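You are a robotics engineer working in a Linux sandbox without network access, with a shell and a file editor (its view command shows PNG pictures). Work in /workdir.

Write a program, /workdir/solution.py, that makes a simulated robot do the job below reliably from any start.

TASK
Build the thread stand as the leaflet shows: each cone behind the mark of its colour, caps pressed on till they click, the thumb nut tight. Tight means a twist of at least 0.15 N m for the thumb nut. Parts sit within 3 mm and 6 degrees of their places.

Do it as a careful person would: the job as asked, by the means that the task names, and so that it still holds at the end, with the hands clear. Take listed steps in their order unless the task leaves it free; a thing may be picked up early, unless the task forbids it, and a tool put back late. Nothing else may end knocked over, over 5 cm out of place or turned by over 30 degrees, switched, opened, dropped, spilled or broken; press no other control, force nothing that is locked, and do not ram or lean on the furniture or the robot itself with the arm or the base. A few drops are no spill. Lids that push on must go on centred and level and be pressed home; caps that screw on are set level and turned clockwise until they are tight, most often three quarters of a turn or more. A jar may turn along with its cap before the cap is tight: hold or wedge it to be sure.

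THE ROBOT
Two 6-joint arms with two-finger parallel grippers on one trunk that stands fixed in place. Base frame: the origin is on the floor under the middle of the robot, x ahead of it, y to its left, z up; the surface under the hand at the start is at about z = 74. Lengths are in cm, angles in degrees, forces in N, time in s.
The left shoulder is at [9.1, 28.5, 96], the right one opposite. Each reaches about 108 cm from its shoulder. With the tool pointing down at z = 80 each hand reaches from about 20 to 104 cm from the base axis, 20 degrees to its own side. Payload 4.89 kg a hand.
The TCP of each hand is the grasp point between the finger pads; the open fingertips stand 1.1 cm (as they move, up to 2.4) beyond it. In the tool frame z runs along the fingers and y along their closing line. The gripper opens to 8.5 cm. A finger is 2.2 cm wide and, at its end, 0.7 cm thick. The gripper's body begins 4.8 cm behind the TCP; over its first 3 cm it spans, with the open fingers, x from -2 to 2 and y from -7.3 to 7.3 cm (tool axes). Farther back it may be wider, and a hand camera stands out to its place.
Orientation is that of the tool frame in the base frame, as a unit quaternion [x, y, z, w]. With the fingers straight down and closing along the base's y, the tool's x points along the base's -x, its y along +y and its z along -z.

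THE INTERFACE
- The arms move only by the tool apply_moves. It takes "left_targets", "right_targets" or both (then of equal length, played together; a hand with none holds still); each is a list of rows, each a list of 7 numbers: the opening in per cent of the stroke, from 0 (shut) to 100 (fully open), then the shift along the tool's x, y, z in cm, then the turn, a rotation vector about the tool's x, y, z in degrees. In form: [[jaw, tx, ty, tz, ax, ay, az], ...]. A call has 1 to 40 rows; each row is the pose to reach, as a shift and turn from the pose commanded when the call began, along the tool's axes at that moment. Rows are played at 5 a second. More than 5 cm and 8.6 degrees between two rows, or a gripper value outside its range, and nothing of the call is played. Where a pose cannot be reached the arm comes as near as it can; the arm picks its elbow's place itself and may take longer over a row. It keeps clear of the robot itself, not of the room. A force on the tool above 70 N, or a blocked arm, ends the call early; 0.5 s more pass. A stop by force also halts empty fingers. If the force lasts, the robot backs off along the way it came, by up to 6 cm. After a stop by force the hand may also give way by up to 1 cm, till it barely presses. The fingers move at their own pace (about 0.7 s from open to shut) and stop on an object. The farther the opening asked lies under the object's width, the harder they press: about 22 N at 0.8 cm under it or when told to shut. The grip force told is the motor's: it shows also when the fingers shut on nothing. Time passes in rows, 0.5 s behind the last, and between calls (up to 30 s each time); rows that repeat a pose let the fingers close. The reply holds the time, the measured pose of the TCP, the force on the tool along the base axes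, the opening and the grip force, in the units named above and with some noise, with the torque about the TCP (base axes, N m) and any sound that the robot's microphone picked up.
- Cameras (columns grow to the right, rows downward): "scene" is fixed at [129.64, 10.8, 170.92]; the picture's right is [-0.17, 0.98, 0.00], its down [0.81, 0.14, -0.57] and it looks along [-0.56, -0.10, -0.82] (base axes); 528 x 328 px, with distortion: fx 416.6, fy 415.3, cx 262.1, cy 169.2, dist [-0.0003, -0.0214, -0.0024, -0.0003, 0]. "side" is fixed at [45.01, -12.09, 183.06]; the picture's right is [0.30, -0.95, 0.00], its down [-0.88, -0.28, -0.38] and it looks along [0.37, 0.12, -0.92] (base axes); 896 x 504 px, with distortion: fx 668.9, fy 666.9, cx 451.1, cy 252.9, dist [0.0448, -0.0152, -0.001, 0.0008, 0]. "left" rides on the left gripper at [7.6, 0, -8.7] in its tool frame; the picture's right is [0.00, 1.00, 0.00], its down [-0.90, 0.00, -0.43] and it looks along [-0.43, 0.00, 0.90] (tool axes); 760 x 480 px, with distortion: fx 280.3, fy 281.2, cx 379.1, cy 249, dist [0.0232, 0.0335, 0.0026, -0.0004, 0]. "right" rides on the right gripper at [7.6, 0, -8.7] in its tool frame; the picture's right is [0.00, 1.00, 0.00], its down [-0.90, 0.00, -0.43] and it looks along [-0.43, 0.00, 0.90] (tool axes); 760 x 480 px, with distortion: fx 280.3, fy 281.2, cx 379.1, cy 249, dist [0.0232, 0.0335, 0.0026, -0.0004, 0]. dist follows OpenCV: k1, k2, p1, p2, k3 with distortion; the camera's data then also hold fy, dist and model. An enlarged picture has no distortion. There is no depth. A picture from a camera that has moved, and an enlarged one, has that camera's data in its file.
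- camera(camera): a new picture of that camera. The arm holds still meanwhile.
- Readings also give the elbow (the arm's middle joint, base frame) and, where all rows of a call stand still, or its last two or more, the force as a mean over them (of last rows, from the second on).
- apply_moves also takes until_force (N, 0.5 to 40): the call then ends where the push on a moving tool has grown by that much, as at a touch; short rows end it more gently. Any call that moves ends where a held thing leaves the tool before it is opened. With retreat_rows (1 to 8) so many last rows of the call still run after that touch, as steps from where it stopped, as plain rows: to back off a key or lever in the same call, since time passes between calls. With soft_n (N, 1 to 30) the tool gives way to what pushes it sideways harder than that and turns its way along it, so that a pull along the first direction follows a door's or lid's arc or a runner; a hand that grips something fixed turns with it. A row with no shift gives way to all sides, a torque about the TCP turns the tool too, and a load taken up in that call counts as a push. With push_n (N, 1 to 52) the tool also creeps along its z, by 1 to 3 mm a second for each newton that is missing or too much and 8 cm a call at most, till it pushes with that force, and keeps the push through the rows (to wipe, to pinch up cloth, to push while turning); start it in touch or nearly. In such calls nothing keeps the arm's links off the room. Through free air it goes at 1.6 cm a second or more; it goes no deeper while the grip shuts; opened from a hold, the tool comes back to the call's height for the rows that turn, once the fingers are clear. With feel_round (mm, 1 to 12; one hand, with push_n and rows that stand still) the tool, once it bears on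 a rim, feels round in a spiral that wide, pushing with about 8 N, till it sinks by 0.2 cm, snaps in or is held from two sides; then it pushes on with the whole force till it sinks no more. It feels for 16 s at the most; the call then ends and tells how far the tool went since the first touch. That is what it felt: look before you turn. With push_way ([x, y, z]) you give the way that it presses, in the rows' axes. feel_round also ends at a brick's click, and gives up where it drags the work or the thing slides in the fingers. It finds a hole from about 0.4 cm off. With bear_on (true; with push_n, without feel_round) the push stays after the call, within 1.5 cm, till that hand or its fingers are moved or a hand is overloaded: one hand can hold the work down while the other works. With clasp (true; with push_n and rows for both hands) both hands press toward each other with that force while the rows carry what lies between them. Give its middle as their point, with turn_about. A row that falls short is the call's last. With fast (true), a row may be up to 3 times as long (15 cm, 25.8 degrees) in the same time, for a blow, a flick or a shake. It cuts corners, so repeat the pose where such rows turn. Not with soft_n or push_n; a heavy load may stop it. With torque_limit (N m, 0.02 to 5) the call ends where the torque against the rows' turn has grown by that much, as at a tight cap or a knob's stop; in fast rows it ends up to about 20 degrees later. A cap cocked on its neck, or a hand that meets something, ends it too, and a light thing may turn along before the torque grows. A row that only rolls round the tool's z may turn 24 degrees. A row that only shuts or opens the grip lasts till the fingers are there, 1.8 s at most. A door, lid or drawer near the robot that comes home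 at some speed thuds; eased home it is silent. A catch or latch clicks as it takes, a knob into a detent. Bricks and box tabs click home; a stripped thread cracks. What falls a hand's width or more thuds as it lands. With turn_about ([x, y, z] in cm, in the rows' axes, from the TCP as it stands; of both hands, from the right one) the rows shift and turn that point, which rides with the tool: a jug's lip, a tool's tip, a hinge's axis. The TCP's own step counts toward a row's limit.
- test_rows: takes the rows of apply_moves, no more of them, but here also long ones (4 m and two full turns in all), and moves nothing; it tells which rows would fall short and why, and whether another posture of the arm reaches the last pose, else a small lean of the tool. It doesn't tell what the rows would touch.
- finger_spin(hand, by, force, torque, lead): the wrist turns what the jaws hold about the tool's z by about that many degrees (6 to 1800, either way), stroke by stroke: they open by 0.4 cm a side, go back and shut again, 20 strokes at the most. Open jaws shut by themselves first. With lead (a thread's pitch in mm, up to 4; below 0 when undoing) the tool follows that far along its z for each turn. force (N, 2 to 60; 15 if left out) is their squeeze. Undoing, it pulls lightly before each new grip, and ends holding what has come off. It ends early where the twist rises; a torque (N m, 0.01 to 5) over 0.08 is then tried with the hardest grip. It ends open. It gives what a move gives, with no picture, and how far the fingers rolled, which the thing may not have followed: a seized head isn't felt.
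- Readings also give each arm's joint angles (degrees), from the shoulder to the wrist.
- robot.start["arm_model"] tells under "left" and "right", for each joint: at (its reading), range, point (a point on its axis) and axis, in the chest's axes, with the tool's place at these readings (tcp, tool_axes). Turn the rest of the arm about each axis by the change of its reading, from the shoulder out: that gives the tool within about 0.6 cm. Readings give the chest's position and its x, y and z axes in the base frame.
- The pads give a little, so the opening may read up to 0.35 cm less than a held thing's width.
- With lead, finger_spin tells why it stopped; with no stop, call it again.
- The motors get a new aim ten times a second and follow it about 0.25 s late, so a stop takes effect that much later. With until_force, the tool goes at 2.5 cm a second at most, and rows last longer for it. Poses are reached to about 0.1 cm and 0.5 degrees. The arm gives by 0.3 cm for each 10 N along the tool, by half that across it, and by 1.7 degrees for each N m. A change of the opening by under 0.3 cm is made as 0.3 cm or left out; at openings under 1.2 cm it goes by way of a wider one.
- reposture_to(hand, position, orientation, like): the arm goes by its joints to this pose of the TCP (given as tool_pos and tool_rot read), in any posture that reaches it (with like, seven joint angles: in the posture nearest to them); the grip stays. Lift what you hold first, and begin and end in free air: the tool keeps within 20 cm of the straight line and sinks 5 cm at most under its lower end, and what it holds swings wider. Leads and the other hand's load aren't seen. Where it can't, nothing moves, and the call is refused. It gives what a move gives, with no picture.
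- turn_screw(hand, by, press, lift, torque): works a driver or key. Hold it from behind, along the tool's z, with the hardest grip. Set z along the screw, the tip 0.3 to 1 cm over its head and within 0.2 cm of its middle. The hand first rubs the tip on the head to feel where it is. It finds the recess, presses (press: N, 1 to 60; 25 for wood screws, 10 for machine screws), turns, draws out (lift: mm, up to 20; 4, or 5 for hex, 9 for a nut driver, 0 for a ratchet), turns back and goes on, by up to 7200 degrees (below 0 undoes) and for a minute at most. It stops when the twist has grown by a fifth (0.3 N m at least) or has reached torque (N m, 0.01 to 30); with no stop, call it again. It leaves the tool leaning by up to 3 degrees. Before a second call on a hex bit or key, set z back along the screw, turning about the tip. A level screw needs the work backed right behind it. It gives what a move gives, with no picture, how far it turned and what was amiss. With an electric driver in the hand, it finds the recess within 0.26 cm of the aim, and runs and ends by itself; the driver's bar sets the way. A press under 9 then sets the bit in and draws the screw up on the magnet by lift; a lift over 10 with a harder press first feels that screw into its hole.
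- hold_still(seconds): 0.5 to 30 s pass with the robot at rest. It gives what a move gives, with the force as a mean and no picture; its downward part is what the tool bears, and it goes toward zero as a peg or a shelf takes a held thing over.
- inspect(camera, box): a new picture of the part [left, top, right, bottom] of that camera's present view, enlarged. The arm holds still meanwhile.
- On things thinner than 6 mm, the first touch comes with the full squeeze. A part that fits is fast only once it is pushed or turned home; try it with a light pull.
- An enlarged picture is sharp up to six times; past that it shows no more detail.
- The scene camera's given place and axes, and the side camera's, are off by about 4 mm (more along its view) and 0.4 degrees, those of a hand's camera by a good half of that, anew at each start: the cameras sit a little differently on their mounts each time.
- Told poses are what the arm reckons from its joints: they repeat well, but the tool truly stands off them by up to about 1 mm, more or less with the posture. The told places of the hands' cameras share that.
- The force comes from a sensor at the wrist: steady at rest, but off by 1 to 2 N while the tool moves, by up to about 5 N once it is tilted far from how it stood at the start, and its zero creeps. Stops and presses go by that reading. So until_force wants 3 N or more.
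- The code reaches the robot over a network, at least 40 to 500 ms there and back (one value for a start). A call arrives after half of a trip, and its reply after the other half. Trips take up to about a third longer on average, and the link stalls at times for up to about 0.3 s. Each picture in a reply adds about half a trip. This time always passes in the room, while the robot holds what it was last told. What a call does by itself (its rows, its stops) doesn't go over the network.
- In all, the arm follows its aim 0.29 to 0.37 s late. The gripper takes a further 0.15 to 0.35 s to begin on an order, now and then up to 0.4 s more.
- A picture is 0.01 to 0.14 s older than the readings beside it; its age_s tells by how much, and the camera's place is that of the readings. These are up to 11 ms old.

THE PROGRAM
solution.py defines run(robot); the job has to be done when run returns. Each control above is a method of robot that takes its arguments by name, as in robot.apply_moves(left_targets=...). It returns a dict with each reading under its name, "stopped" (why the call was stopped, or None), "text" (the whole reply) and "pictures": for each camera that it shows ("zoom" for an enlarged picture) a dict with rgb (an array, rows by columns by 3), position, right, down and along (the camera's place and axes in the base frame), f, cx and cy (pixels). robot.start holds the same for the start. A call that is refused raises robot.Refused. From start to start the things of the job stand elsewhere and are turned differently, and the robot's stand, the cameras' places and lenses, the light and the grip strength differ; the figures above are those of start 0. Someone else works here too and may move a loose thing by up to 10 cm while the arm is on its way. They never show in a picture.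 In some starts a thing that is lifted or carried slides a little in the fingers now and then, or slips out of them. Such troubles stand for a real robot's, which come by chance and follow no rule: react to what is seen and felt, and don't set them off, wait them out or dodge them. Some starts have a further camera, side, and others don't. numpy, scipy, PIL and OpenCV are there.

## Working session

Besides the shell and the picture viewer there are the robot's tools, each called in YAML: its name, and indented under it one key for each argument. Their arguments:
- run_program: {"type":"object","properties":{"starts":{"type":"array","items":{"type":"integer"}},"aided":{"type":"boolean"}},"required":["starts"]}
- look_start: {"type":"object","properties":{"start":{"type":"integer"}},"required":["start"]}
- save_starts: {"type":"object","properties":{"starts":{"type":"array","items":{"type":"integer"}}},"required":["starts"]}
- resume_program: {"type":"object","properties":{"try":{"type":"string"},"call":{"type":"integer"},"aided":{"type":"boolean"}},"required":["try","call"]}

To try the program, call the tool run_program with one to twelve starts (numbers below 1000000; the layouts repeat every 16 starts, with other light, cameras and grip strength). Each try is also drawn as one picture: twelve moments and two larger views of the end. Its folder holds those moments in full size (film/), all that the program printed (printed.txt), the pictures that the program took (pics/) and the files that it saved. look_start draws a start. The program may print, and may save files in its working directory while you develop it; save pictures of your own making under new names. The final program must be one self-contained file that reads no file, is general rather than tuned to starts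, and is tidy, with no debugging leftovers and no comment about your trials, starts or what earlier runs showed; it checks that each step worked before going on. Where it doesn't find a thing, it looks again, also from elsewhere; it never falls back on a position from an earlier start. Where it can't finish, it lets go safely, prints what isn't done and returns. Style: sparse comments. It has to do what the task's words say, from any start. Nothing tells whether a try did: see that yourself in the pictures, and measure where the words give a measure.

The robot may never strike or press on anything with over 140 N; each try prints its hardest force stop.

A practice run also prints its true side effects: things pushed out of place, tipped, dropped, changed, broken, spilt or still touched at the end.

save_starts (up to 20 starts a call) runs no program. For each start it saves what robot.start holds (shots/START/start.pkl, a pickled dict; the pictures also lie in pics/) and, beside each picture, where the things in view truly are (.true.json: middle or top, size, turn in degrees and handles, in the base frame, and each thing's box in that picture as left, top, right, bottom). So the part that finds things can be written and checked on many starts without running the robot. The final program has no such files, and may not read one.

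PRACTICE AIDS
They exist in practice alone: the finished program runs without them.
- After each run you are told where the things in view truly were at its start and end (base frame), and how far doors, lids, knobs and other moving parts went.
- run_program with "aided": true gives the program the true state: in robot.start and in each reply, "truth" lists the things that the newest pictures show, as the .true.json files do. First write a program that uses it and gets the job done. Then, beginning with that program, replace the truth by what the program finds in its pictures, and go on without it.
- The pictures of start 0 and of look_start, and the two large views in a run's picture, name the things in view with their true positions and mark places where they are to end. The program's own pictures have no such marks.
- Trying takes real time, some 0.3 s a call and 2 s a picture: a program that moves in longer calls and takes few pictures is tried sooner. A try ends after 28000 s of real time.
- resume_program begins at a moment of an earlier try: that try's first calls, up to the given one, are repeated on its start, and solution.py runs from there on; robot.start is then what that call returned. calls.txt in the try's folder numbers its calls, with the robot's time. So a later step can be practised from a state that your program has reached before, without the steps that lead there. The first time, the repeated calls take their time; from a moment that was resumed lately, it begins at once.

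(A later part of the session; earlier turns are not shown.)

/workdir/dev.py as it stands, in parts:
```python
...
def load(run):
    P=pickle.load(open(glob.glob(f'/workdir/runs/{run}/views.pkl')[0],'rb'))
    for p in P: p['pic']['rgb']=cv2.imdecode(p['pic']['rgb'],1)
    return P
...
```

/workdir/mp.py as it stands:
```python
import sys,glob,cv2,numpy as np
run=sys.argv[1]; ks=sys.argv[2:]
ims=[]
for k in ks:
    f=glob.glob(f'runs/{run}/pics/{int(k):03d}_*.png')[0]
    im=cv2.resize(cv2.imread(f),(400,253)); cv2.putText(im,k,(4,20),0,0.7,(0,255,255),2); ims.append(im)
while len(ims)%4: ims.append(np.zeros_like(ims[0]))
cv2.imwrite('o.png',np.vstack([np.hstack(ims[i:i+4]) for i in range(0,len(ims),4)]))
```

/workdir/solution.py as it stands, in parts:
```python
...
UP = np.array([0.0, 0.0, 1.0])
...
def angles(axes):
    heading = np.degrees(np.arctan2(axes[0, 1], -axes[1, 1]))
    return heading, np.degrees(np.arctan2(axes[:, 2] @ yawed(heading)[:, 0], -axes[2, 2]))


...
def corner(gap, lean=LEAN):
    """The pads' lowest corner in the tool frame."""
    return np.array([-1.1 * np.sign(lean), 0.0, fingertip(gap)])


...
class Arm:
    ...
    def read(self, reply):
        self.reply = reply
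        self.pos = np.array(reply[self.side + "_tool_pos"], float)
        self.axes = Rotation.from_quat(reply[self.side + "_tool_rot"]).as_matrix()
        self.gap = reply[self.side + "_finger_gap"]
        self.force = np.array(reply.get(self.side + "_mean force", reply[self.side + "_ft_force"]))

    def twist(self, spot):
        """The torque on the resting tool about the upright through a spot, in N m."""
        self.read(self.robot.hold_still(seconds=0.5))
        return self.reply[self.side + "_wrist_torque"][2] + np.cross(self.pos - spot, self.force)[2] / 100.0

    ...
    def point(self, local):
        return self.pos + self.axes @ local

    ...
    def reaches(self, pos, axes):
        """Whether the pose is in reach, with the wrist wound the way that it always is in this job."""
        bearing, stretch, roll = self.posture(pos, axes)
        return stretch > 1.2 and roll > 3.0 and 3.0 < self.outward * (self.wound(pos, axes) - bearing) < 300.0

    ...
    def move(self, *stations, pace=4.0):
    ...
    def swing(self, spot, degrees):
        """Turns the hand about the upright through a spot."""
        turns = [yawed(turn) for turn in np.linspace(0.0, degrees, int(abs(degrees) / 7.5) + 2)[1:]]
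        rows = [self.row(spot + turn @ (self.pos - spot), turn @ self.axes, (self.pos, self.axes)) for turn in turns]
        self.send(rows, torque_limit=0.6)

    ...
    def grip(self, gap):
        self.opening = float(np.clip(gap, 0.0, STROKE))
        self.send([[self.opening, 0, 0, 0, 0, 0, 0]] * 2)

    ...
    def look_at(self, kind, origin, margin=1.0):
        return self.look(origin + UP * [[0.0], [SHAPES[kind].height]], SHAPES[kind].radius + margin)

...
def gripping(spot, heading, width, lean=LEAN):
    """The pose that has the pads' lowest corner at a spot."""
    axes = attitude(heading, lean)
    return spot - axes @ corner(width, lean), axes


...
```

View /workdir/runs/036_start353/film.png

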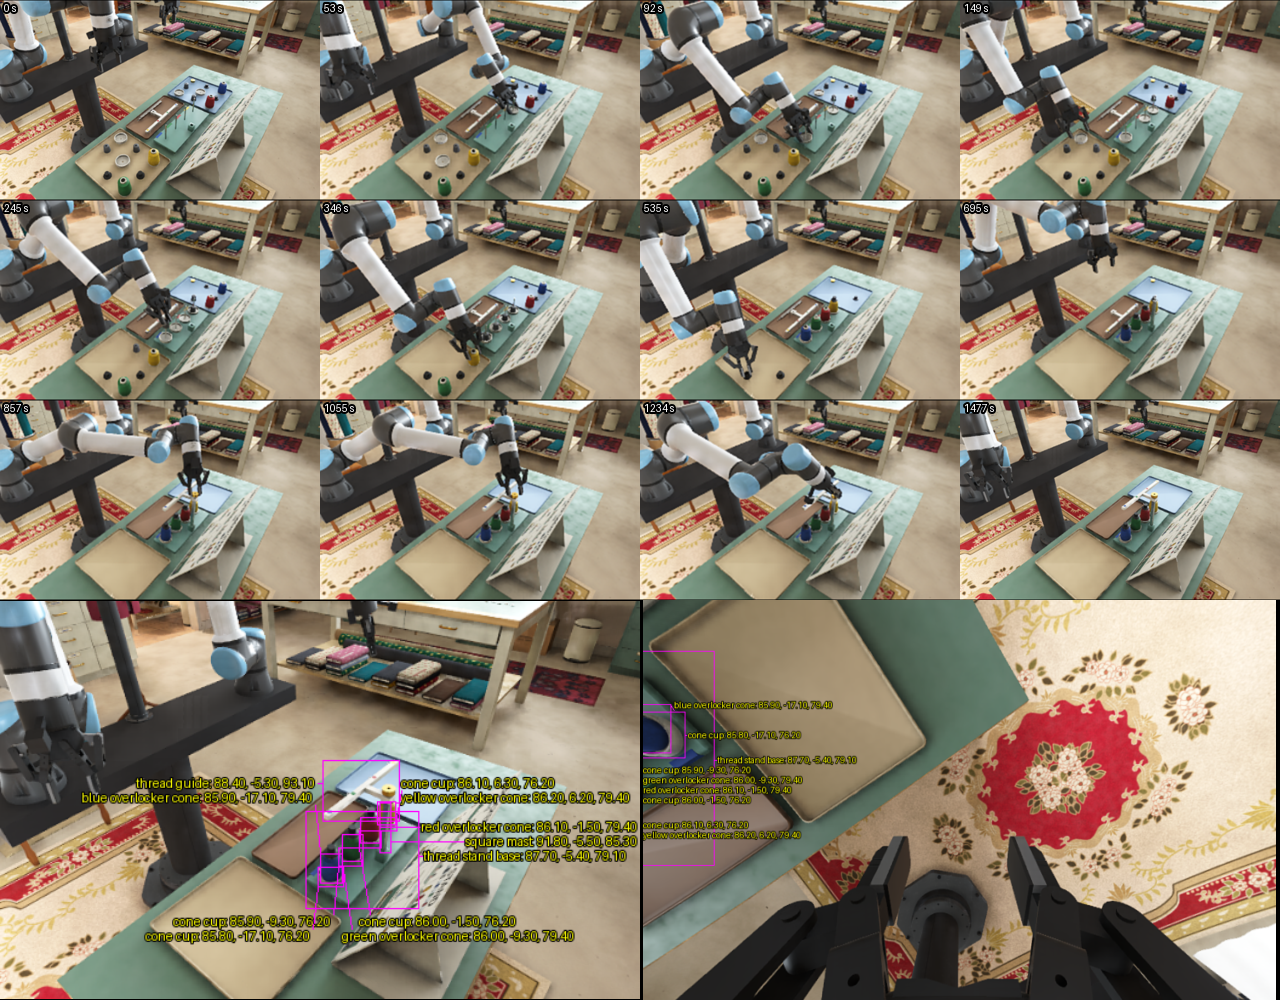

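```bash
cd /workdir && python3 mp.py 036_start353 402 406 415 425 429 435 436 && sed -n 420,505p runs/036_start353/calls.txt | awk '{printf "%s:%s:%s ", $1,$2,substr($4,1,4)} END{print ""}'; ls *.py | tr '\n' ' '; cat full.py; python3 - <<'P'
import cv2
a=cv2.imread('/workdir/runs/036_start353/film/11_1477s.png'); print(a.shape)
P
```

```text
420:857.4:appl 421:858.5:hold 422:860.0:appl 423:861.2:hold 424:865.6:appl 425:867.3:appl 426:871.7:appl 427:872.8:hold 428:874.4:appl 429:875.5:hold 430:879.7:appl 431:881.2:appl 432:885.5:appl 433:886.6:hold 434:888.2:appl 435:889.3:hold 436:893.3:appl 437:895.1:appl 438:899.0:appl 439:900.2:hold 440:901.8:appl 441:902.9:hold 442:906.7:appl 443:908.5:appl 444:913.7:appl 445:914.9:hold 446:916.4:appl 447:917.5:hold 448:921.9:appl 449:924.1:appl 450:929.0:appl 451:930.1:hold 452:931.9:appl 453:933.0:hold 454:937.2:appl 455:938.8:appl 456:943.3:appl 457:944.5:hold 458:946.0:appl 459:947.1:hold 460:951.1:appl 461:953.3:appl 462:956.9:appl 463:958.0:hold 464:959.6:appl 465:960.8:hold 466:964.5:appl 467:966.1:appl 468:970.8:appl 469:971.9:hold 470:973.7:appl 471:974.8:hold 472:979.2:appl 473:980.7:appl 474:985.1:appl 475:986.2:hold 476:987.8:appl 477:989.0:hold 478:991.9:appl 479:993.0:hold 480:994.8:appl 481:995.8:appl 482:996.9:hold 483:997.8:appl 484:999.0:hold 485:999.9:appl 486:1001.2:hold 487:1002.2:appl 488:1003.3:hold 489:1004.2:appl 490:1005.4:hold 491:1006.3:appl 492:1007.5:hold 493:1008.4:appl 494:1009.5:hold 495:1010.7:appl 496:1011.8:hold 497:1013.6:appl 498:1014.7:hold 499:1017.9:appl 500:1019.6:appl 501:1023.2:appl 502:1024.3:hold 503:1025.9:appl 504:1027.0:hold 505:1030.8:appl 
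cand3.py ck_tail.py cs2.py d331.py dev.py drops.py drops2.py dv.py dv2.py e1.py e2.py e3.py e4.py e5.py e6.py e7.py e8.py ed.py endm.py final_candidate_1.py final_candidate_2.py final_candidate_3.py full.py geo0.py hv.py kin0.py lint.py log_tail.py ls2.py mont.py mp.py p1.py p2.py p3.py p4.py q1.py q2.py q3.py q4.py q5.py q6.py q7.py q8.py reg.py reg2.py reg3.py res.py res2.py rp.py rp2.py sab.py sab2.py sab3.py sab4.py sab5.py seatm.py sh.py sk.py solution.py st.py t1.py t2.py t20.py t21.py t22.py t23.py t24.py t25.py t26.py t27.py t28.py t3.py t4.py t5.py t6.py t7.py tc.py thr.py thr2.py thr3.py tm.py tt.py wb.py wb2.py wb3.py wb4.py wb5.py x1.py x10.py x11.py x12.py x13.py x14.py x15.py x16.py x2.py x3.py x4.py x5.py x6.py x7.py x8.py x9.py xlib.py _run=run
@guarded
def run(robot): _run(Counted(robot))
(400, 640, 3)
```

View /workdir/o.png

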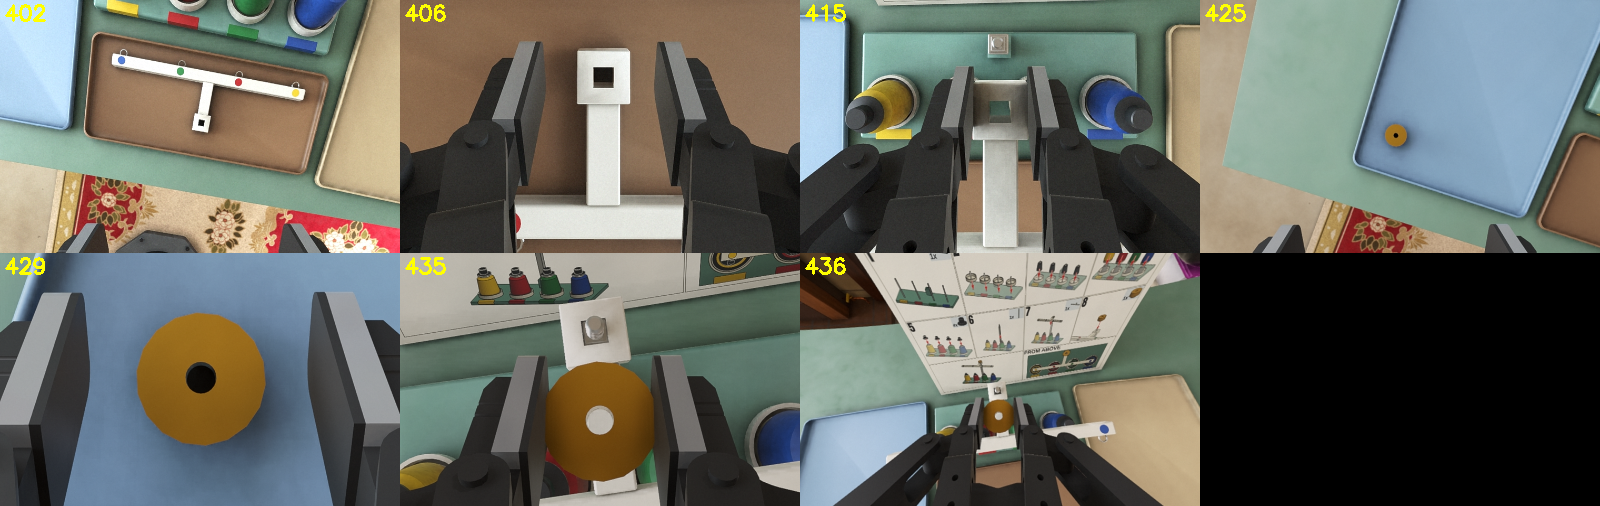

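```bash
cd /workdir; cat res2.py | cut -c1-200; echo ----; cat res.py | cut -c1-200; echo; sed -n 385,420p runs/036_start353/calls.txt | awk '{printf "%s:%s:%s ", $1,$2,substr($4,1,4)} END{print ""}'; tail -8 runs/036_start353/calls.txt; python3 - <<'P'
import pickle
s=pickle.load(open('/workdir/shots/1/start.pkl','rb')); print(s.keys()); print(s['arm_model']['left']['point'][0], s['chest position'])
P
```

```text
@guarded
def run(robot):
    job=restore(robot,BLOB,Job)
    job.homes={}
    for a in job.arms: a.route=[]
    steps=job.steps()[-LEFT:][:2]
    try:
        for name,step in steps:
            note('=====',name); job.attempt(step)
    except GiveUp as e: print(e)
    job.let_go()
----
@guarded
def run(robot):
    job=restore(robot,BLOB,Job)
    job.homes={}
    for a in job.arms: a.route=[]
    steps=job.steps()[-LEFT:]
    try:
        for name,step in steps:
            note('=====',name); job.attempt(step)
    except GiveUp as e: print(e)
    job.let_go()

385:769.8:insp 386:770.2:came 387:771.9:appl 388:773.9:appl 389:775.5:appl 390:776.9:appl 391:781.4:appl 392:786.1:appl 393:789.3:appl 394:792.1:appl 395:794.5:appl 396:799.9:appl 397:801.0:hold 398:802.8:appl 399:803.9:hold 400:808.2:appl 401:810.0:appl 402:814.4:appl 403:815.5:hold 404:817.1:appl 405:818.3:hold 406:822.4:appl 407:824.0:appl 408:828.6:appl 409:829.7:hold 410:831.3:appl 411:832.4:hold 412:836.4:appl 413:838.2:appl 414:842.4:appl 415:843.5:hold 416:845.1:appl 417:846.2:hold 418:850.0:appl 419:852.0:appl 420:857.4:appl 
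705 1463.7 s apply_moves
706 1464.8 s hold_still
707 1467.1 s apply_moves
708 1468.2 s hold_still
709 1469.7 s apply_moves
710 1470.9 s apply_moves
711 1476.3 s apply_moves
712 1477.4 s apply_moves
dict_keys(['stopped', 'text', 'clock', 'left_tool_pos', 'left_tool_rot', 'left_ft_force', 'left_wrist_torque', 'left_finger_gap', 'left_finger_force', 'left_joint angles', 'left_elbow', 'right_tool_pos', 'right_tool_rot', 'right_ft_force', 'right_wrist_torque', 'right_finger_gap', 'right_finger_force', 'right_joint angles', 'right_elbow', 'chest position', 'chest axes', 'pictures', 'arm_model'])
[6.0, 42.0, 0.0] [-0.01, -0.01, 96.01]
```

```bash
cd /workdir && cat > diag.py <<'P'


def run(robot):
    np.set_printoptions(precision=2, suppress=True)
    r = robot.camera(camera="left")
    class R:
        start = dict(r, arm_model={"left": {"point": [[6.0, 42.0, 0.0]]}})
        def __getattr__(s, k): return getattr(robot, k)
    arm = Arm(R(), "left"); arm.opening = 4.2
    def truth(r):
        T = r.get("truth") or []; T = T["things"] if isinstance(T, dict) else T
        for t in T:
            if any(w in t["name"] for w in ("nut", "mast", "guide")): print("  TRUE", {k: v for k, v in t.items() if k != "box"})
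    truth(r)
    spot = arm.point(corner(2.8, -42.0)); print("spot", spot, angles(arm.axes))
    arm.look_at("nut", spot - 0.4 * UP)
    arm.move(*[gripping(spot, h, 2.8, -42.0) for h in np.linspace(angles(arm.axes)[0] % 360, 225, 14)[1:]])
    print("open", round(arm.twist(spot), 3))
    arm.grip(0.0)
    for k in range(16):
        t = arm.twist(spot)
        print(k, round(angles(arm.axes)[0] % 360), "twist %.3f" % t, "gap", arm.gap, "grip", arm.reply["left_finger_force"], "F", arm.force)
        arm.swing(spot, -5.0)
    arm.grip(4.2); print("open", round(arm.twist(spot), 3))
    truth(robot.camera(camera="left")); arm.look_at("nut", spot - 0.4 * UP)
    robot.camera(camera="scene")
P
cat final_candidate_3.py diag.py > solution.py && python3 -m py_compile solution.py
```

```text
(no output)
```

resume_program:
  try: "036_start353"
  call: 708
  aided: true

```text
start 353: the program crashed; ended at 1468 s after 1 calls; force stops 0; side effects: none; picture: runs/037_start353/film.png
truly, at the start (base frame, cm): thread stand base middle [87.8, -5.4, 79.1], turned -91.0 degrees; cone cup middle [71.4, 16.6, 75.1], turned -90.0 degrees; cone holder middle [71.4, 24.5, 75.9], turned -90.0 degrees; yellow overlocker cone middle [88.9, -29.2, 77.9], turned -92.0 degrees; cone cup middle [81.0, 24.5, 75.1], turned -90.0 degrees; cone holder middle [81.0, 16.6, 75.9], turned -90.0 degrees; red overlocker cone middle [90.6, 16.6, 77.9], turned -90.0 degrees; cone cup middle [69.7, -28.6, 75.1], turned -92.0 degrees; cone holder middle [79.3, -28.9, 75.9], turned -92.0 degrees; green overlocker cone middle [88.4, -45.0, 77.9], turned -92.0 degrees; cone cup middle [79.1, -36.8, 75.1], turned -92.0 degrees; cone holder middle [69.5, -36.5, 75.9], turned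 -92.0 degrees; blue overlocker cone middle [90.6, 32.4, 77.9], turned -90.0 degrees; square mast middle [67.9, -5.9, 75.0], turned 38.0 degrees; thread guide middle [73.5, -6.0, 75.1], turned 90.0 degrees; cone cap middle [81.0, 32.4, 75.4], turned -90.0 degrees
truly, at the end (base frame, cm): thread stand base middle [87.7, -5.4, 79.1], turned -91.0 degrees; cone cup middle [86.0, -1.5, 76.2], turned -87.0 degrees; cone holder middle [86.2, 6.3, 77.4], turned -103.0 degrees; yellow overlocker cone middle [86.2, 6.2, 79.4], turned -68.0 degrees; cone cup middle [86.1, 6.3, 76.2], turned -103.0 degrees; cone holder middle [86.1, -1.5, 77.4], turned -100.0 degrees; red overlocker cone middle [86.1, -1.5, 79.4], turned -102.0 degrees; cone cup middle [85.9, -9.3, 76.2], turned -79.0 degrees; cone holder middle [86.0, -9.3, 77.4], turned -75.0 degrees; green overlocker cone middle [86.0, -9.3, 79.4], turned -63.0 degrees; cone cup middle [85.8, -17.1, 76.2], turned -80.0 degrees; cone holder middle [85.8, -17.1, 77.4], turned -77.0 degrees; blue overlocker cone middle [85.9, -17.1, 79.4], turned -123.0 degrees; square mast middle [91.8, -5.5, 85.3], turned -1.0 degrees; thread guide middle [88.4, -5.3, 93.1], turned -93.0 degrees; cone cap middle [86.1, 6.3, 83.9], turned -106.0 degrees
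Traceback (most recent call last):
  File "solution.py", line 1681, in run
    arm = Arm(R(), "left"); arm.opening = 4.2
  File "solution.py", line 665, in __init__
    self.root = np.array(start["chest position"]) + start["arm_model"][side]["point"][0]
                         ~~~~~^^^^^^^^^^^^^^^^^^
KeyError: 'chest position'
```

```bash
cd /workdir && python3 - <<'P'
s=open('diag.py').read()
s=s.replace('start = dict(r, arm_model={"left": {"point": [[6.0, 42.0, 0.0]]}})',
 'start = {"chest position": [0.0, 0.0, 96.0], **robot.start, "pictures": r["pictures"], "arm_model": {"left": {"point": [[6.0, 42.0, 0.0]]}}}')
open('diag.py','w').write(s)
P
cat final_candidate_3.py diag.py > solution.py && python3 -m py_compile solution.py && grep -n 'start = {' solution.py
```

```text
1679:        start = {"chest position": [0.0, 0.0, 96.0], **robot.start, "pictures": r["pictures"], "arm_model": {"left": {"point": [[6.0, 42.0, 0.0]]}}}
```

resume_program:
  try: "036_start353"
  call: 708
  aided: true

```text
start 353: the program ran to its end; ended at 1517 s after 43 calls; force stops 0; side effects: none; picture: runs/038_start353/film.png
truly, at the start (base frame, cm): thread stand base middle [87.8, -5.4, 79.1], turned -91.0 degrees; cone cup middle [71.4, 16.6, 75.1], turned -90.0 degrees; cone holder middle [71.4, 24.5, 75.9], turned -90.0 degrees; yellow overlocker cone middle [88.9, -29.2, 77.9], turned -92.0 degrees; cone cup middle [81.0, 24.5, 75.1], turned -90.0 degrees; cone holder middle [81.0, 16.6, 75.9], turned -90.0 degrees; red overlocker cone middle [90.6, 16.6, 77.9], turned -90.0 degrees; cone cup middle [69.7, -28.6, 75.1], turned -92.0 degrees; cone holder middle [79.3, -28.9, 75.9], turned -92.0 degrees; green overlocker cone middle [88.4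, -45.0, 77.9], turned -92.0 degrees; cone cup middle [79.1, -36.8, 75.1], turned -92.0 degrees; cone holder middle [69.5, -36.5, 75.9], turned -92.0 degrees; blue overlocker cone middle [90.6, 32.4, 77.9], turned -90.0 degrees; square mast middle [67.9, -5.9, 75.0], turned 38.0 degrees; thread guide middle [73.5, -6.0, 75.1], turned 90.0 degrees; cone cap middle [81.0, 32.4, 75.4], turned -90.0 degrees
truly, at the end (base frame, cm): thread stand base middle [87.7, -5.4, 79.1], turned -91.0 degrees; cone cup middle [86.0, -1.5, 76.2], turned -87.0 degrees; yellow overlocker cone middle [86.2, 6.2, 79.4], turned -68.0 degrees; cone cup middle [86.1, 6.3, 76.2], turned -103.0 degrees; red overlocker cone middle [86.1, -1.5, 79.4], turned -102.0 degrees; cone cup middle [85.9, -9.3, 76.2], turned -79.0 degrees; green overlocker cone middle [86.0, -9.3, 79.4], turned -63.0 degrees; cone cup middle [85.8, -17.1, 76.2], turned -80.0 degrees; blue overlocker cone middle [85.9, -17.1, 79.4], turned -123.0 degrees; square mast middle [91.8, -5.5, 85.3], turned -1.0 degrees; thread guide middle [88.4, -5.3, 93.1], turned -93.0 degrees; cone cap middle [86.1, 6.3, 83.9], turned -106.0 degrees; cone cap middle [86.0, -1.5, 83.9], turned -108.0 degrees; cone cap middle [85.8, -17.1, 83.9], turned -73.0 degrees; cone cap middle [85.9, -9.3, 83.9], turned -72.0 degrees; thumb nut middle [91.6, -5.5, 94.7], turned -170.0 degrees
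  TRUE {'name': 'square mast', 'centre': [91.8, -5.5, 85.3], 'size': [1.2, 1.2, 19.7], 'yaw': -1.0, 'tilt': 1, 'foot_top_z': [75.5, 95.2]}
  TRUE {'name': 'thread guide', 'centre': [88.4, -5.3, 93.1], 'size': [26.0, 8.7, 1.4], 'yaw': -93.0, 'tilt': 1, 'foot_top_z': [92.3, 93.9]}
  TRUE {'name': 'thumb nut', 'centre': [91.6, -5.5, 94.7], 'size': [2.8, 2.7, 1.6], 'yaw': -170.0, 'tilt': 1, 'foot_top_z': [93.9, 95.5]}
spot [ 55.82  48.87 101.65] (np.float64(34.96908610008587), np.float64(14.933217247284887))
open -0.0
0 225 twist -0.020 gap 0.0 grip 29.1 F [2.35 2.26 0.24]
1 220 twist -0.041 gap 0.0 grip 29.3 F [2.87 2.55 0.65]
2 215 twist -0.042 gap 0.0 grip 28.7 F [2.3  1.95 0.53]
3 210 twist -0.107 gap 0.0 grip 29.2 F [2.57 2.7  0.11]
4 205 twist 0.044 gap 0.0 grip 29.0 F [2.75 0.85 0.63]
5 200 twist -0.121 gap 0.0 grip 29.1 F [2.84 2.35 0.57]
6 195 twist -0.066 gap 0.0 grip 28.7 F [2.81 1.56 0.74]
7 190 twist -0.086 gap 0.0 grip 29.3 F [3.21 1.57 0.43]
8 185 twist -0.269 gap 0.0 grip 28.8 F [2.73 2.5  0.04]
9 180 twist -0.109 gap 0.0 grip 29.0 F [2.79 1.04 0.54]
10 175 twist -0.164 gap 0.0 grip 28.6 F [3.34 1.48 0.93]
11 170 twist -0.206 gap 0.0 grip 29.3 F [3.36 1.61 0.46]
12 165 twist -0.289 gap 0.0 grip 29.1 F [3.25 1.75 0.37]
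13 160 twist -0.305 gap 0.0 grip 29.3 F [ 3.4   1.94 -0.73]
14 155 twist -0.294 gap 0.0 grip 29.1 F [3.7  1.44 0.01]
15 150 twist -0.187 gap 0.0 grip 29.1 F [2.97 0.69 0.02]
open -0.174
  TRUE {'name': 'square mast', 'centre': [91.8, -5.5, 85.3], 'size': [1.2, 1.2, 19.7], 'yaw': -1.0, 'tilt': 1, 'foot_top_z': [75.5, 95.2]}
  TRUE {'name': 'thread guide', 'centre': [88.4, -5.3, 93.1], 'size': [26.0, 8.7, 1.4], 'yaw': -93.0, 'tilt': 1, 'foot_top_z': [92.3, 93.9]}
  TRUE {'name': 'thumb nut', 'centre': [91.6, -5.5, 94.7], 'size': [2.8, 2.7, 1.6], 'yaw': -170.0, 'tilt': 1, 'foot_top_z': [93.9, 95.5]}
```

```bash
cd /workdir && sed -i 's/"left"/"right"/g; s/left_finger_force/right_finger_force/; s/\[\[6.0, 42.0, 0.0\]\]/[[6.0, -42.0, 0.0]]/; s/range(16)/range(24)/; s/% 360, 225, 14)/% 360, 240, 16)/' diag.py && cat final_candidate_3.py diag.py > solution.py && python3 -m py_compile solution.py && python3 - <<'P'
import pickle,numpy as np, final_candidate_3 as S
st=pickle.load(open('shots/1/start.pkl','rb')); print(st['arm_model']['right']['point'][0])
class R: start=st
for side in('left','right'):
    a=S.Arm(R,side); h=[x for x in np.arange(105,256)-1. if a.reaches(*S.gripping(np.array([91.6,-5.5,96.3]),x,2.8,-42.))]; print(side,h[:1],h[-1:],len(h))
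P
```

```text
[6.0, -42.0, 0.0]
left [np.float64(104.0)] [np.float64(203.0)] 100
right [np.float64(132.0)] [np.float64(254.0)] 123
```

resume_program:
  try: "036_start353"
  call: 708
  aided: true

```text
start 353: the program ran to its end; ended at 1530 s after 58 calls; force stops 0; side effects: none; picture: runs/039_start353/film.png
truly, at the start (base frame, cm): thread stand base middle [87.8, -5.4, 79.1], turned -91.0 degrees; cone cup middle [71.4, 16.6, 75.1], turned -90.0 degrees; cone holder middle [71.4, 24.5, 75.9], turned -90.0 degrees; yellow overlocker cone middle [88.9, -29.2, 77.9], turned -92.0 degrees; cone cup middle [81.0, 24.5, 75.1], turned -90.0 degrees; cone holder middle [81.0, 16.6, 75.9], turned -90.0 degrees; red overlocker cone middle [90.6, 16.6, 77.9], turned -90.0 degrees; cone cup middle [69.7, -28.6, 75.1], turned -92.0 degrees; cone holder middle [79.3, -28.9, 75.9], turned -92.0 degrees; green overlocker cone middle [88.4, -45.0, 77.9], turned -92.0 degrees; cone cup middle [79.1, -36.8, 75.1], turned -92.0 degrees; cone holder middle [69.5, -36.5, 75.9], turned -92.0 degrees; blue overlocker cone middle [90.6, 32.4, 77.9], turned -90.0 degrees; square mast middle [67.9, -5.9, 75.0], turned 38.0 degrees; thread guide middle [73.5, -6.0, 75.1], turned 90.0 degrees; cone cap middle [81.0, 32.4, 75.4], turned -90.0 degrees
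truly, at the end (base frame, cm): thread stand base middle [87.6, -5.4, 79.1], turned -91.0 degrees; cone cup middle [86.0, -1.5, 76.2], turned -87.0 degrees; yellow overlocker cone middle [86.2, 6.2, 79.4], turned -68.0 degrees; cone cup middle [86.1, 6.3, 76.2], turned -103.0 degrees; red overlocker cone middle [86.1, -1.5, 79.4], turned -102.0 degrees; cone cup middle [85.9, -9.3, 76.2], turned -79.0 degrees; green overlocker cone middle [86.0, -9.3, 79.4], turned -63.0 degrees; cone cup middle [85.8, -17.1, 76.2], turned -80.0 degrees; blue overlocker cone middle [85.9, -17.1, 79.4], turned -123.0 degrees; square mast middle [91.8, -5.5, 85.3], turned -1.0 degrees; thread guide middle [88.4, -5.3, 93.1], turned -93.0 degrees; cone cap middle [86.1, 6.3, 83.9], turned -106.0 degrees; cone cap middle [86.0, -1.5, 83.9], turned -108.0 degrees; cone cap middle [85.8, -17.1, 83.9], turned -73.0 degrees; cone cap middle [85.9, -9.3, 83.9], turned -72.0 degrees; thumb nut middle [91.6, -5.5, 94.7], turned -172.0 degrees
  TRUE {'name': 'square mast', 'centre': [91.8, -5.5, 85.3], 'size': [1.2, 1.2, 19.7], 'yaw': -1.0, 'tilt': 1, 'foot_top_z': [75.5, 95.2]}
  TRUE {'name': 'thread guide', 'centre': [88.4, -5.3, 93.1], 'size': [26.0, 8.7, 1.4], 'yaw': -93.0, 'tilt': 1, 'foot_top_z': [92.3, 93.9]}
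  TRUE {'name': 'thumb nut', 'centre': [91.6, -5.5, 94.7], 'size': [2.8, 2.7, 1.6], 'yaw': -170.0, 'tilt': 1, 'foot_top_z': [93.9, 95.5]}
spot [92.09 -5.46 94.99] (np.float64(154.22956816709723), np.float64(-42.68616815174679))
open 0.028
0 240 twist 0.007 gap 2.82 grip 35.4 F [ 1.74  0.72 -0.57]
1 235 twist 0.180 gap 2.75 grip 35.7 F [ 2.86  1.3  -0.09]
2 230 twist 0.068 gap 2.72 grip 35.8 F [ 2.21  0.64 -0.51]
3 226 twist 0.158 gap 2.69 grip 35.2 F [ 2.58  0.87 -0.89]
4 221 twist 0.310 gap 2.69 grip 35.9 F [ 2.53 -0.07 -0.77]
5 216 twist 0.387 gap 2.72 grip 35.3 F [ 3.01 -0.79 -0.63]
6 211 twist 0.398 gap 2.75 grip 36.1 F [ 3.58 -1.   -0.44]
7 206 twist 0.316 gap 2.75 grip 35.6 F [ 3.53  0.32 -0.67]
8 201 twist 0.018 gap 2.72 grip 35.4 F [ 1.47  0.67 -0.08]
9 196 twist 0.191 gap 2.69 grip 35.6 F [3.34 0.39 1.76]
10 191 twist 0.272 gap 2.62 grip 35.7 F [4.31 0.37 0.53]
11 185 twist -0.024 gap 0.0 grip 26.4 F [8.02 0.19 7.6 ]
12 180 twist -0.031 gap 0.0 grip 26.2 F [ 7.96 -0.27  6.87]
13 175 twist 0.000 gap 0.0 grip 25.7 F [ 7.63 -0.4   6.96]
14 170 twist 0.053 gap 0.0 grip 25.8 F [ 7.05 -0.55  6.49]
15 165 twist 0.081 gap 0.0 grip 25.7 F [ 4.01 -0.38 -0.23]
16 160 twist 0.038 gap 0.0 grip 26.0 F [ 4.48 -0.23 -0.16]
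17 155 twist 0.073 gap 0.0 grip 25.9 F [-0.17 -0.47 -1.15]
18 150 twist 0.032 gap 0.0 grip 25.6 F [-0.21 -0.21 -1.56]
19 145 twist 0.043 gap 0.0 grip 25.9 F [-0.39 -0.45 -1.2 ]
20 140 twist 0.125 gap 0.0 grip 25.6 F [-0.64 -0.77 -1.72]
21 135 twist 0.093 gap 0.0 grip 26.3 F [-0.31 -0.51 -0.71]
22 130 twist 0.115 gap 0.0 grip 25.8 F [-0.54 -0.63 -0.88]
23 128 twist 0.095 gap 0.0 grip 25.5 F [-0.37 -0.7  -1.22]
open 0.106
  TRUE {'name': 'square mast', 'centre': [91.8, -5.5, 85.3], 'size': [1.2, 1.2, 19.7], 'yaw': -1.0, 'tilt': 1, 'foot_top_z': [75.5, 95.2]}
  TRUE {'name': 'thread guide', 'centre': [88.4, -5.3, 93.1], 'size': [26.0, 8.7, 1.4], 'yaw': -93.0, 'tilt': 1, 'foot_top_z': [92.3, 94.0]}
  TRUE {'name': 'thumb nut', 'centre': [91.6, -5.5, 94.7], 'size': [2.8, 2.7, 1.6], 'yaw': -172.0, 'tilt': 1, 'foot_top_z': [93.9, 95.5]}
```

```bash
cd /workdir && cat > diag2.py <<'P'


def run(robot):
    np.set_printoptions(precision=2, suppress=True)
    r = robot.camera(camera="right")
    class R:
        start = {"chest position": [0.0, 0.0, 96.0], **robot.start, "pictures": r["pictures"], "arm_model": {"right": {"point": [[6.0, -42.0, 0.0]]}}}
        def __getattr__(s, k): return getattr(robot, k)
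    arm = Arm(R(), "right"); arm.opening = 4.2
    def nut():
        T = robot.camera(camera="right").get("truth") or []; T = T["things"] if isinstance(T, dict) else T
        return [(t["centre"], t["yaw"]) for t in T if "nut" in t["name"]]
    spot = arm.point(corner(2.8, -42.0)); print("spot", spot, np.array(angles(arm.axes)), nut()); spot[2] = 94.3
    middle = angles(arm.axes)[0] % 360; low, high = middle - 61, middle + 61
    def state(): return f"{arm.point(corner(2.8, -42.0)) - spot} {angles(arm.axes)[0] % 360:.0f}/{angles(arm.axes)[1]:.1f} g{arm.gap} F{np.round(arm.force, 0)}" + (" STOP " + arm.reply["stopped"][:70] if arm.reply["stopped"] else "")
    def wind(end):
        start = angles(arm.axes)[0] % 360.0
        arm.move(*[gripping(spot, h, 2.8, -42.0) for h in np.linspace(start, end, int(abs(end - start) / 7.5) + 2)[1:]])
    with open("log.txt", "w") as log:
        for stroke in range(36):
            wind(high); a = state(); arm.grip(0.0); b = state()
            arm.swing(spot, -(high - low - 7.0 * (stroke % 4))); c = state()
            t = arm.twist(spot); d = state(); arm.grip(4.2); t0 = arm.twist(spot)
            print(stroke, "| wound", a, "| shut", b, "| swung", c, "| held", d, "| open", state(), "| twist %.2f - %.2f = %.2f" % (t, t0, t - t0), nut() if stroke % 2 else "", file=log, flush=True)
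P
cat final_candidate_3.py diag2.py > solution.py && python3 -m py_compile solution.py
```

```text
(no output)
```

resume_program:
  try: "036_start353"
  call: 393
  aided: true

```text
start 353: the program ran to its end; ended at 1276 s after 236 calls; force stops 0; side effects: none; picture: runs/040_start353/film.png
truly, at the start (base frame, cm): thread stand base middle [87.8, -5.4, 79.1], turned -91.0 degrees; cone cup middle [71.4, 16.6, 75.1], turned -90.0 degrees; cone holder middle [71.4, 24.5, 75.9], turned -90.0 degrees; yellow overlocker cone middle [88.9, -29.2, 77.9], turned -92.0 degrees; cone cup middle [81.0, 24.5, 75.1], turned -90.0 degrees; cone holder middle [81.0, 16.6, 75.9], turned -90.0 degrees; red overlocker cone middle [90.6, 16.6, 77.9], turned -90.0 degrees; cone cup middle [69.7, -28.6, 75.1], turned -92.0 degrees; cone holder middle [79.3, -28.9, 75.9], turned -92.0 degrees; green overlocker cone middle [88.4, -45.0, 77.9], turned -92.0 degrees; cone cup middle [79.1, -36.8, 75.1], turned -92.0 degrees; cone holder middle [69.5, -36.5, 75.9], turned -92.0 degrees; blue overlocker cone middle [90.6, 32.4, 77.9], turned -90.0 degrees; square mast middle [67.9, -5.9, 75.0], turned 38.0 degrees; thread guide middle [73.5, -6.0, 75.1], turned 90.0 degrees; cone cap middle [81.0, 32.4, 75.4], turned -90.0 degrees
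truly, at the end (base frame, cm): thread stand base middle [87.8, -5.4, 79.1], turned -91.0 degrees; cone cup middle [86.1, -1.5, 76.2], turned -87.0 degrees; cone holder middle [86.3, 6.3, 77.4], turned -103.0 degrees; yellow overlocker cone middle [86.3, 6.3, 79.4], turned -68.0 degrees; cone cup middle [86.2, 6.3, 76.2], turned -103.0 degrees; cone holder middle [86.2, -1.5, 77.4], turned -99.0 degrees; red overlocker cone middle [86.2, -1.5, 79.4], turned -102.0 degrees; cone cup middle [86.0, -9.3, 76.2], turned -80.0 degrees; cone holder middle [86.1, -9.3, 77.4], turned -76.0 degrees; green overlocker cone middle [86.1, -9.3, 79.4], turned -64.0 degrees; cone cup middle [85.9, -17.1, 76.2], turned -80.0 degrees; cone holder middle [86.0, -17.1, 77.4], turned -80.0 degrees; blue overlocker cone middle [86.0, -17.1, 79.4], turned -123.0 degrees; square mast middle [91.9, -5.5, 85.3], turned -1.0 degrees; thread guide middle [88.5, -5.4, 93.1], turned -92.0 degrees; cone cap middle [86.2, 6.3, 83.9], turned -106.0 degrees
spot [91.76 -5.45 94.28] [-166.08  -42.02] []
```

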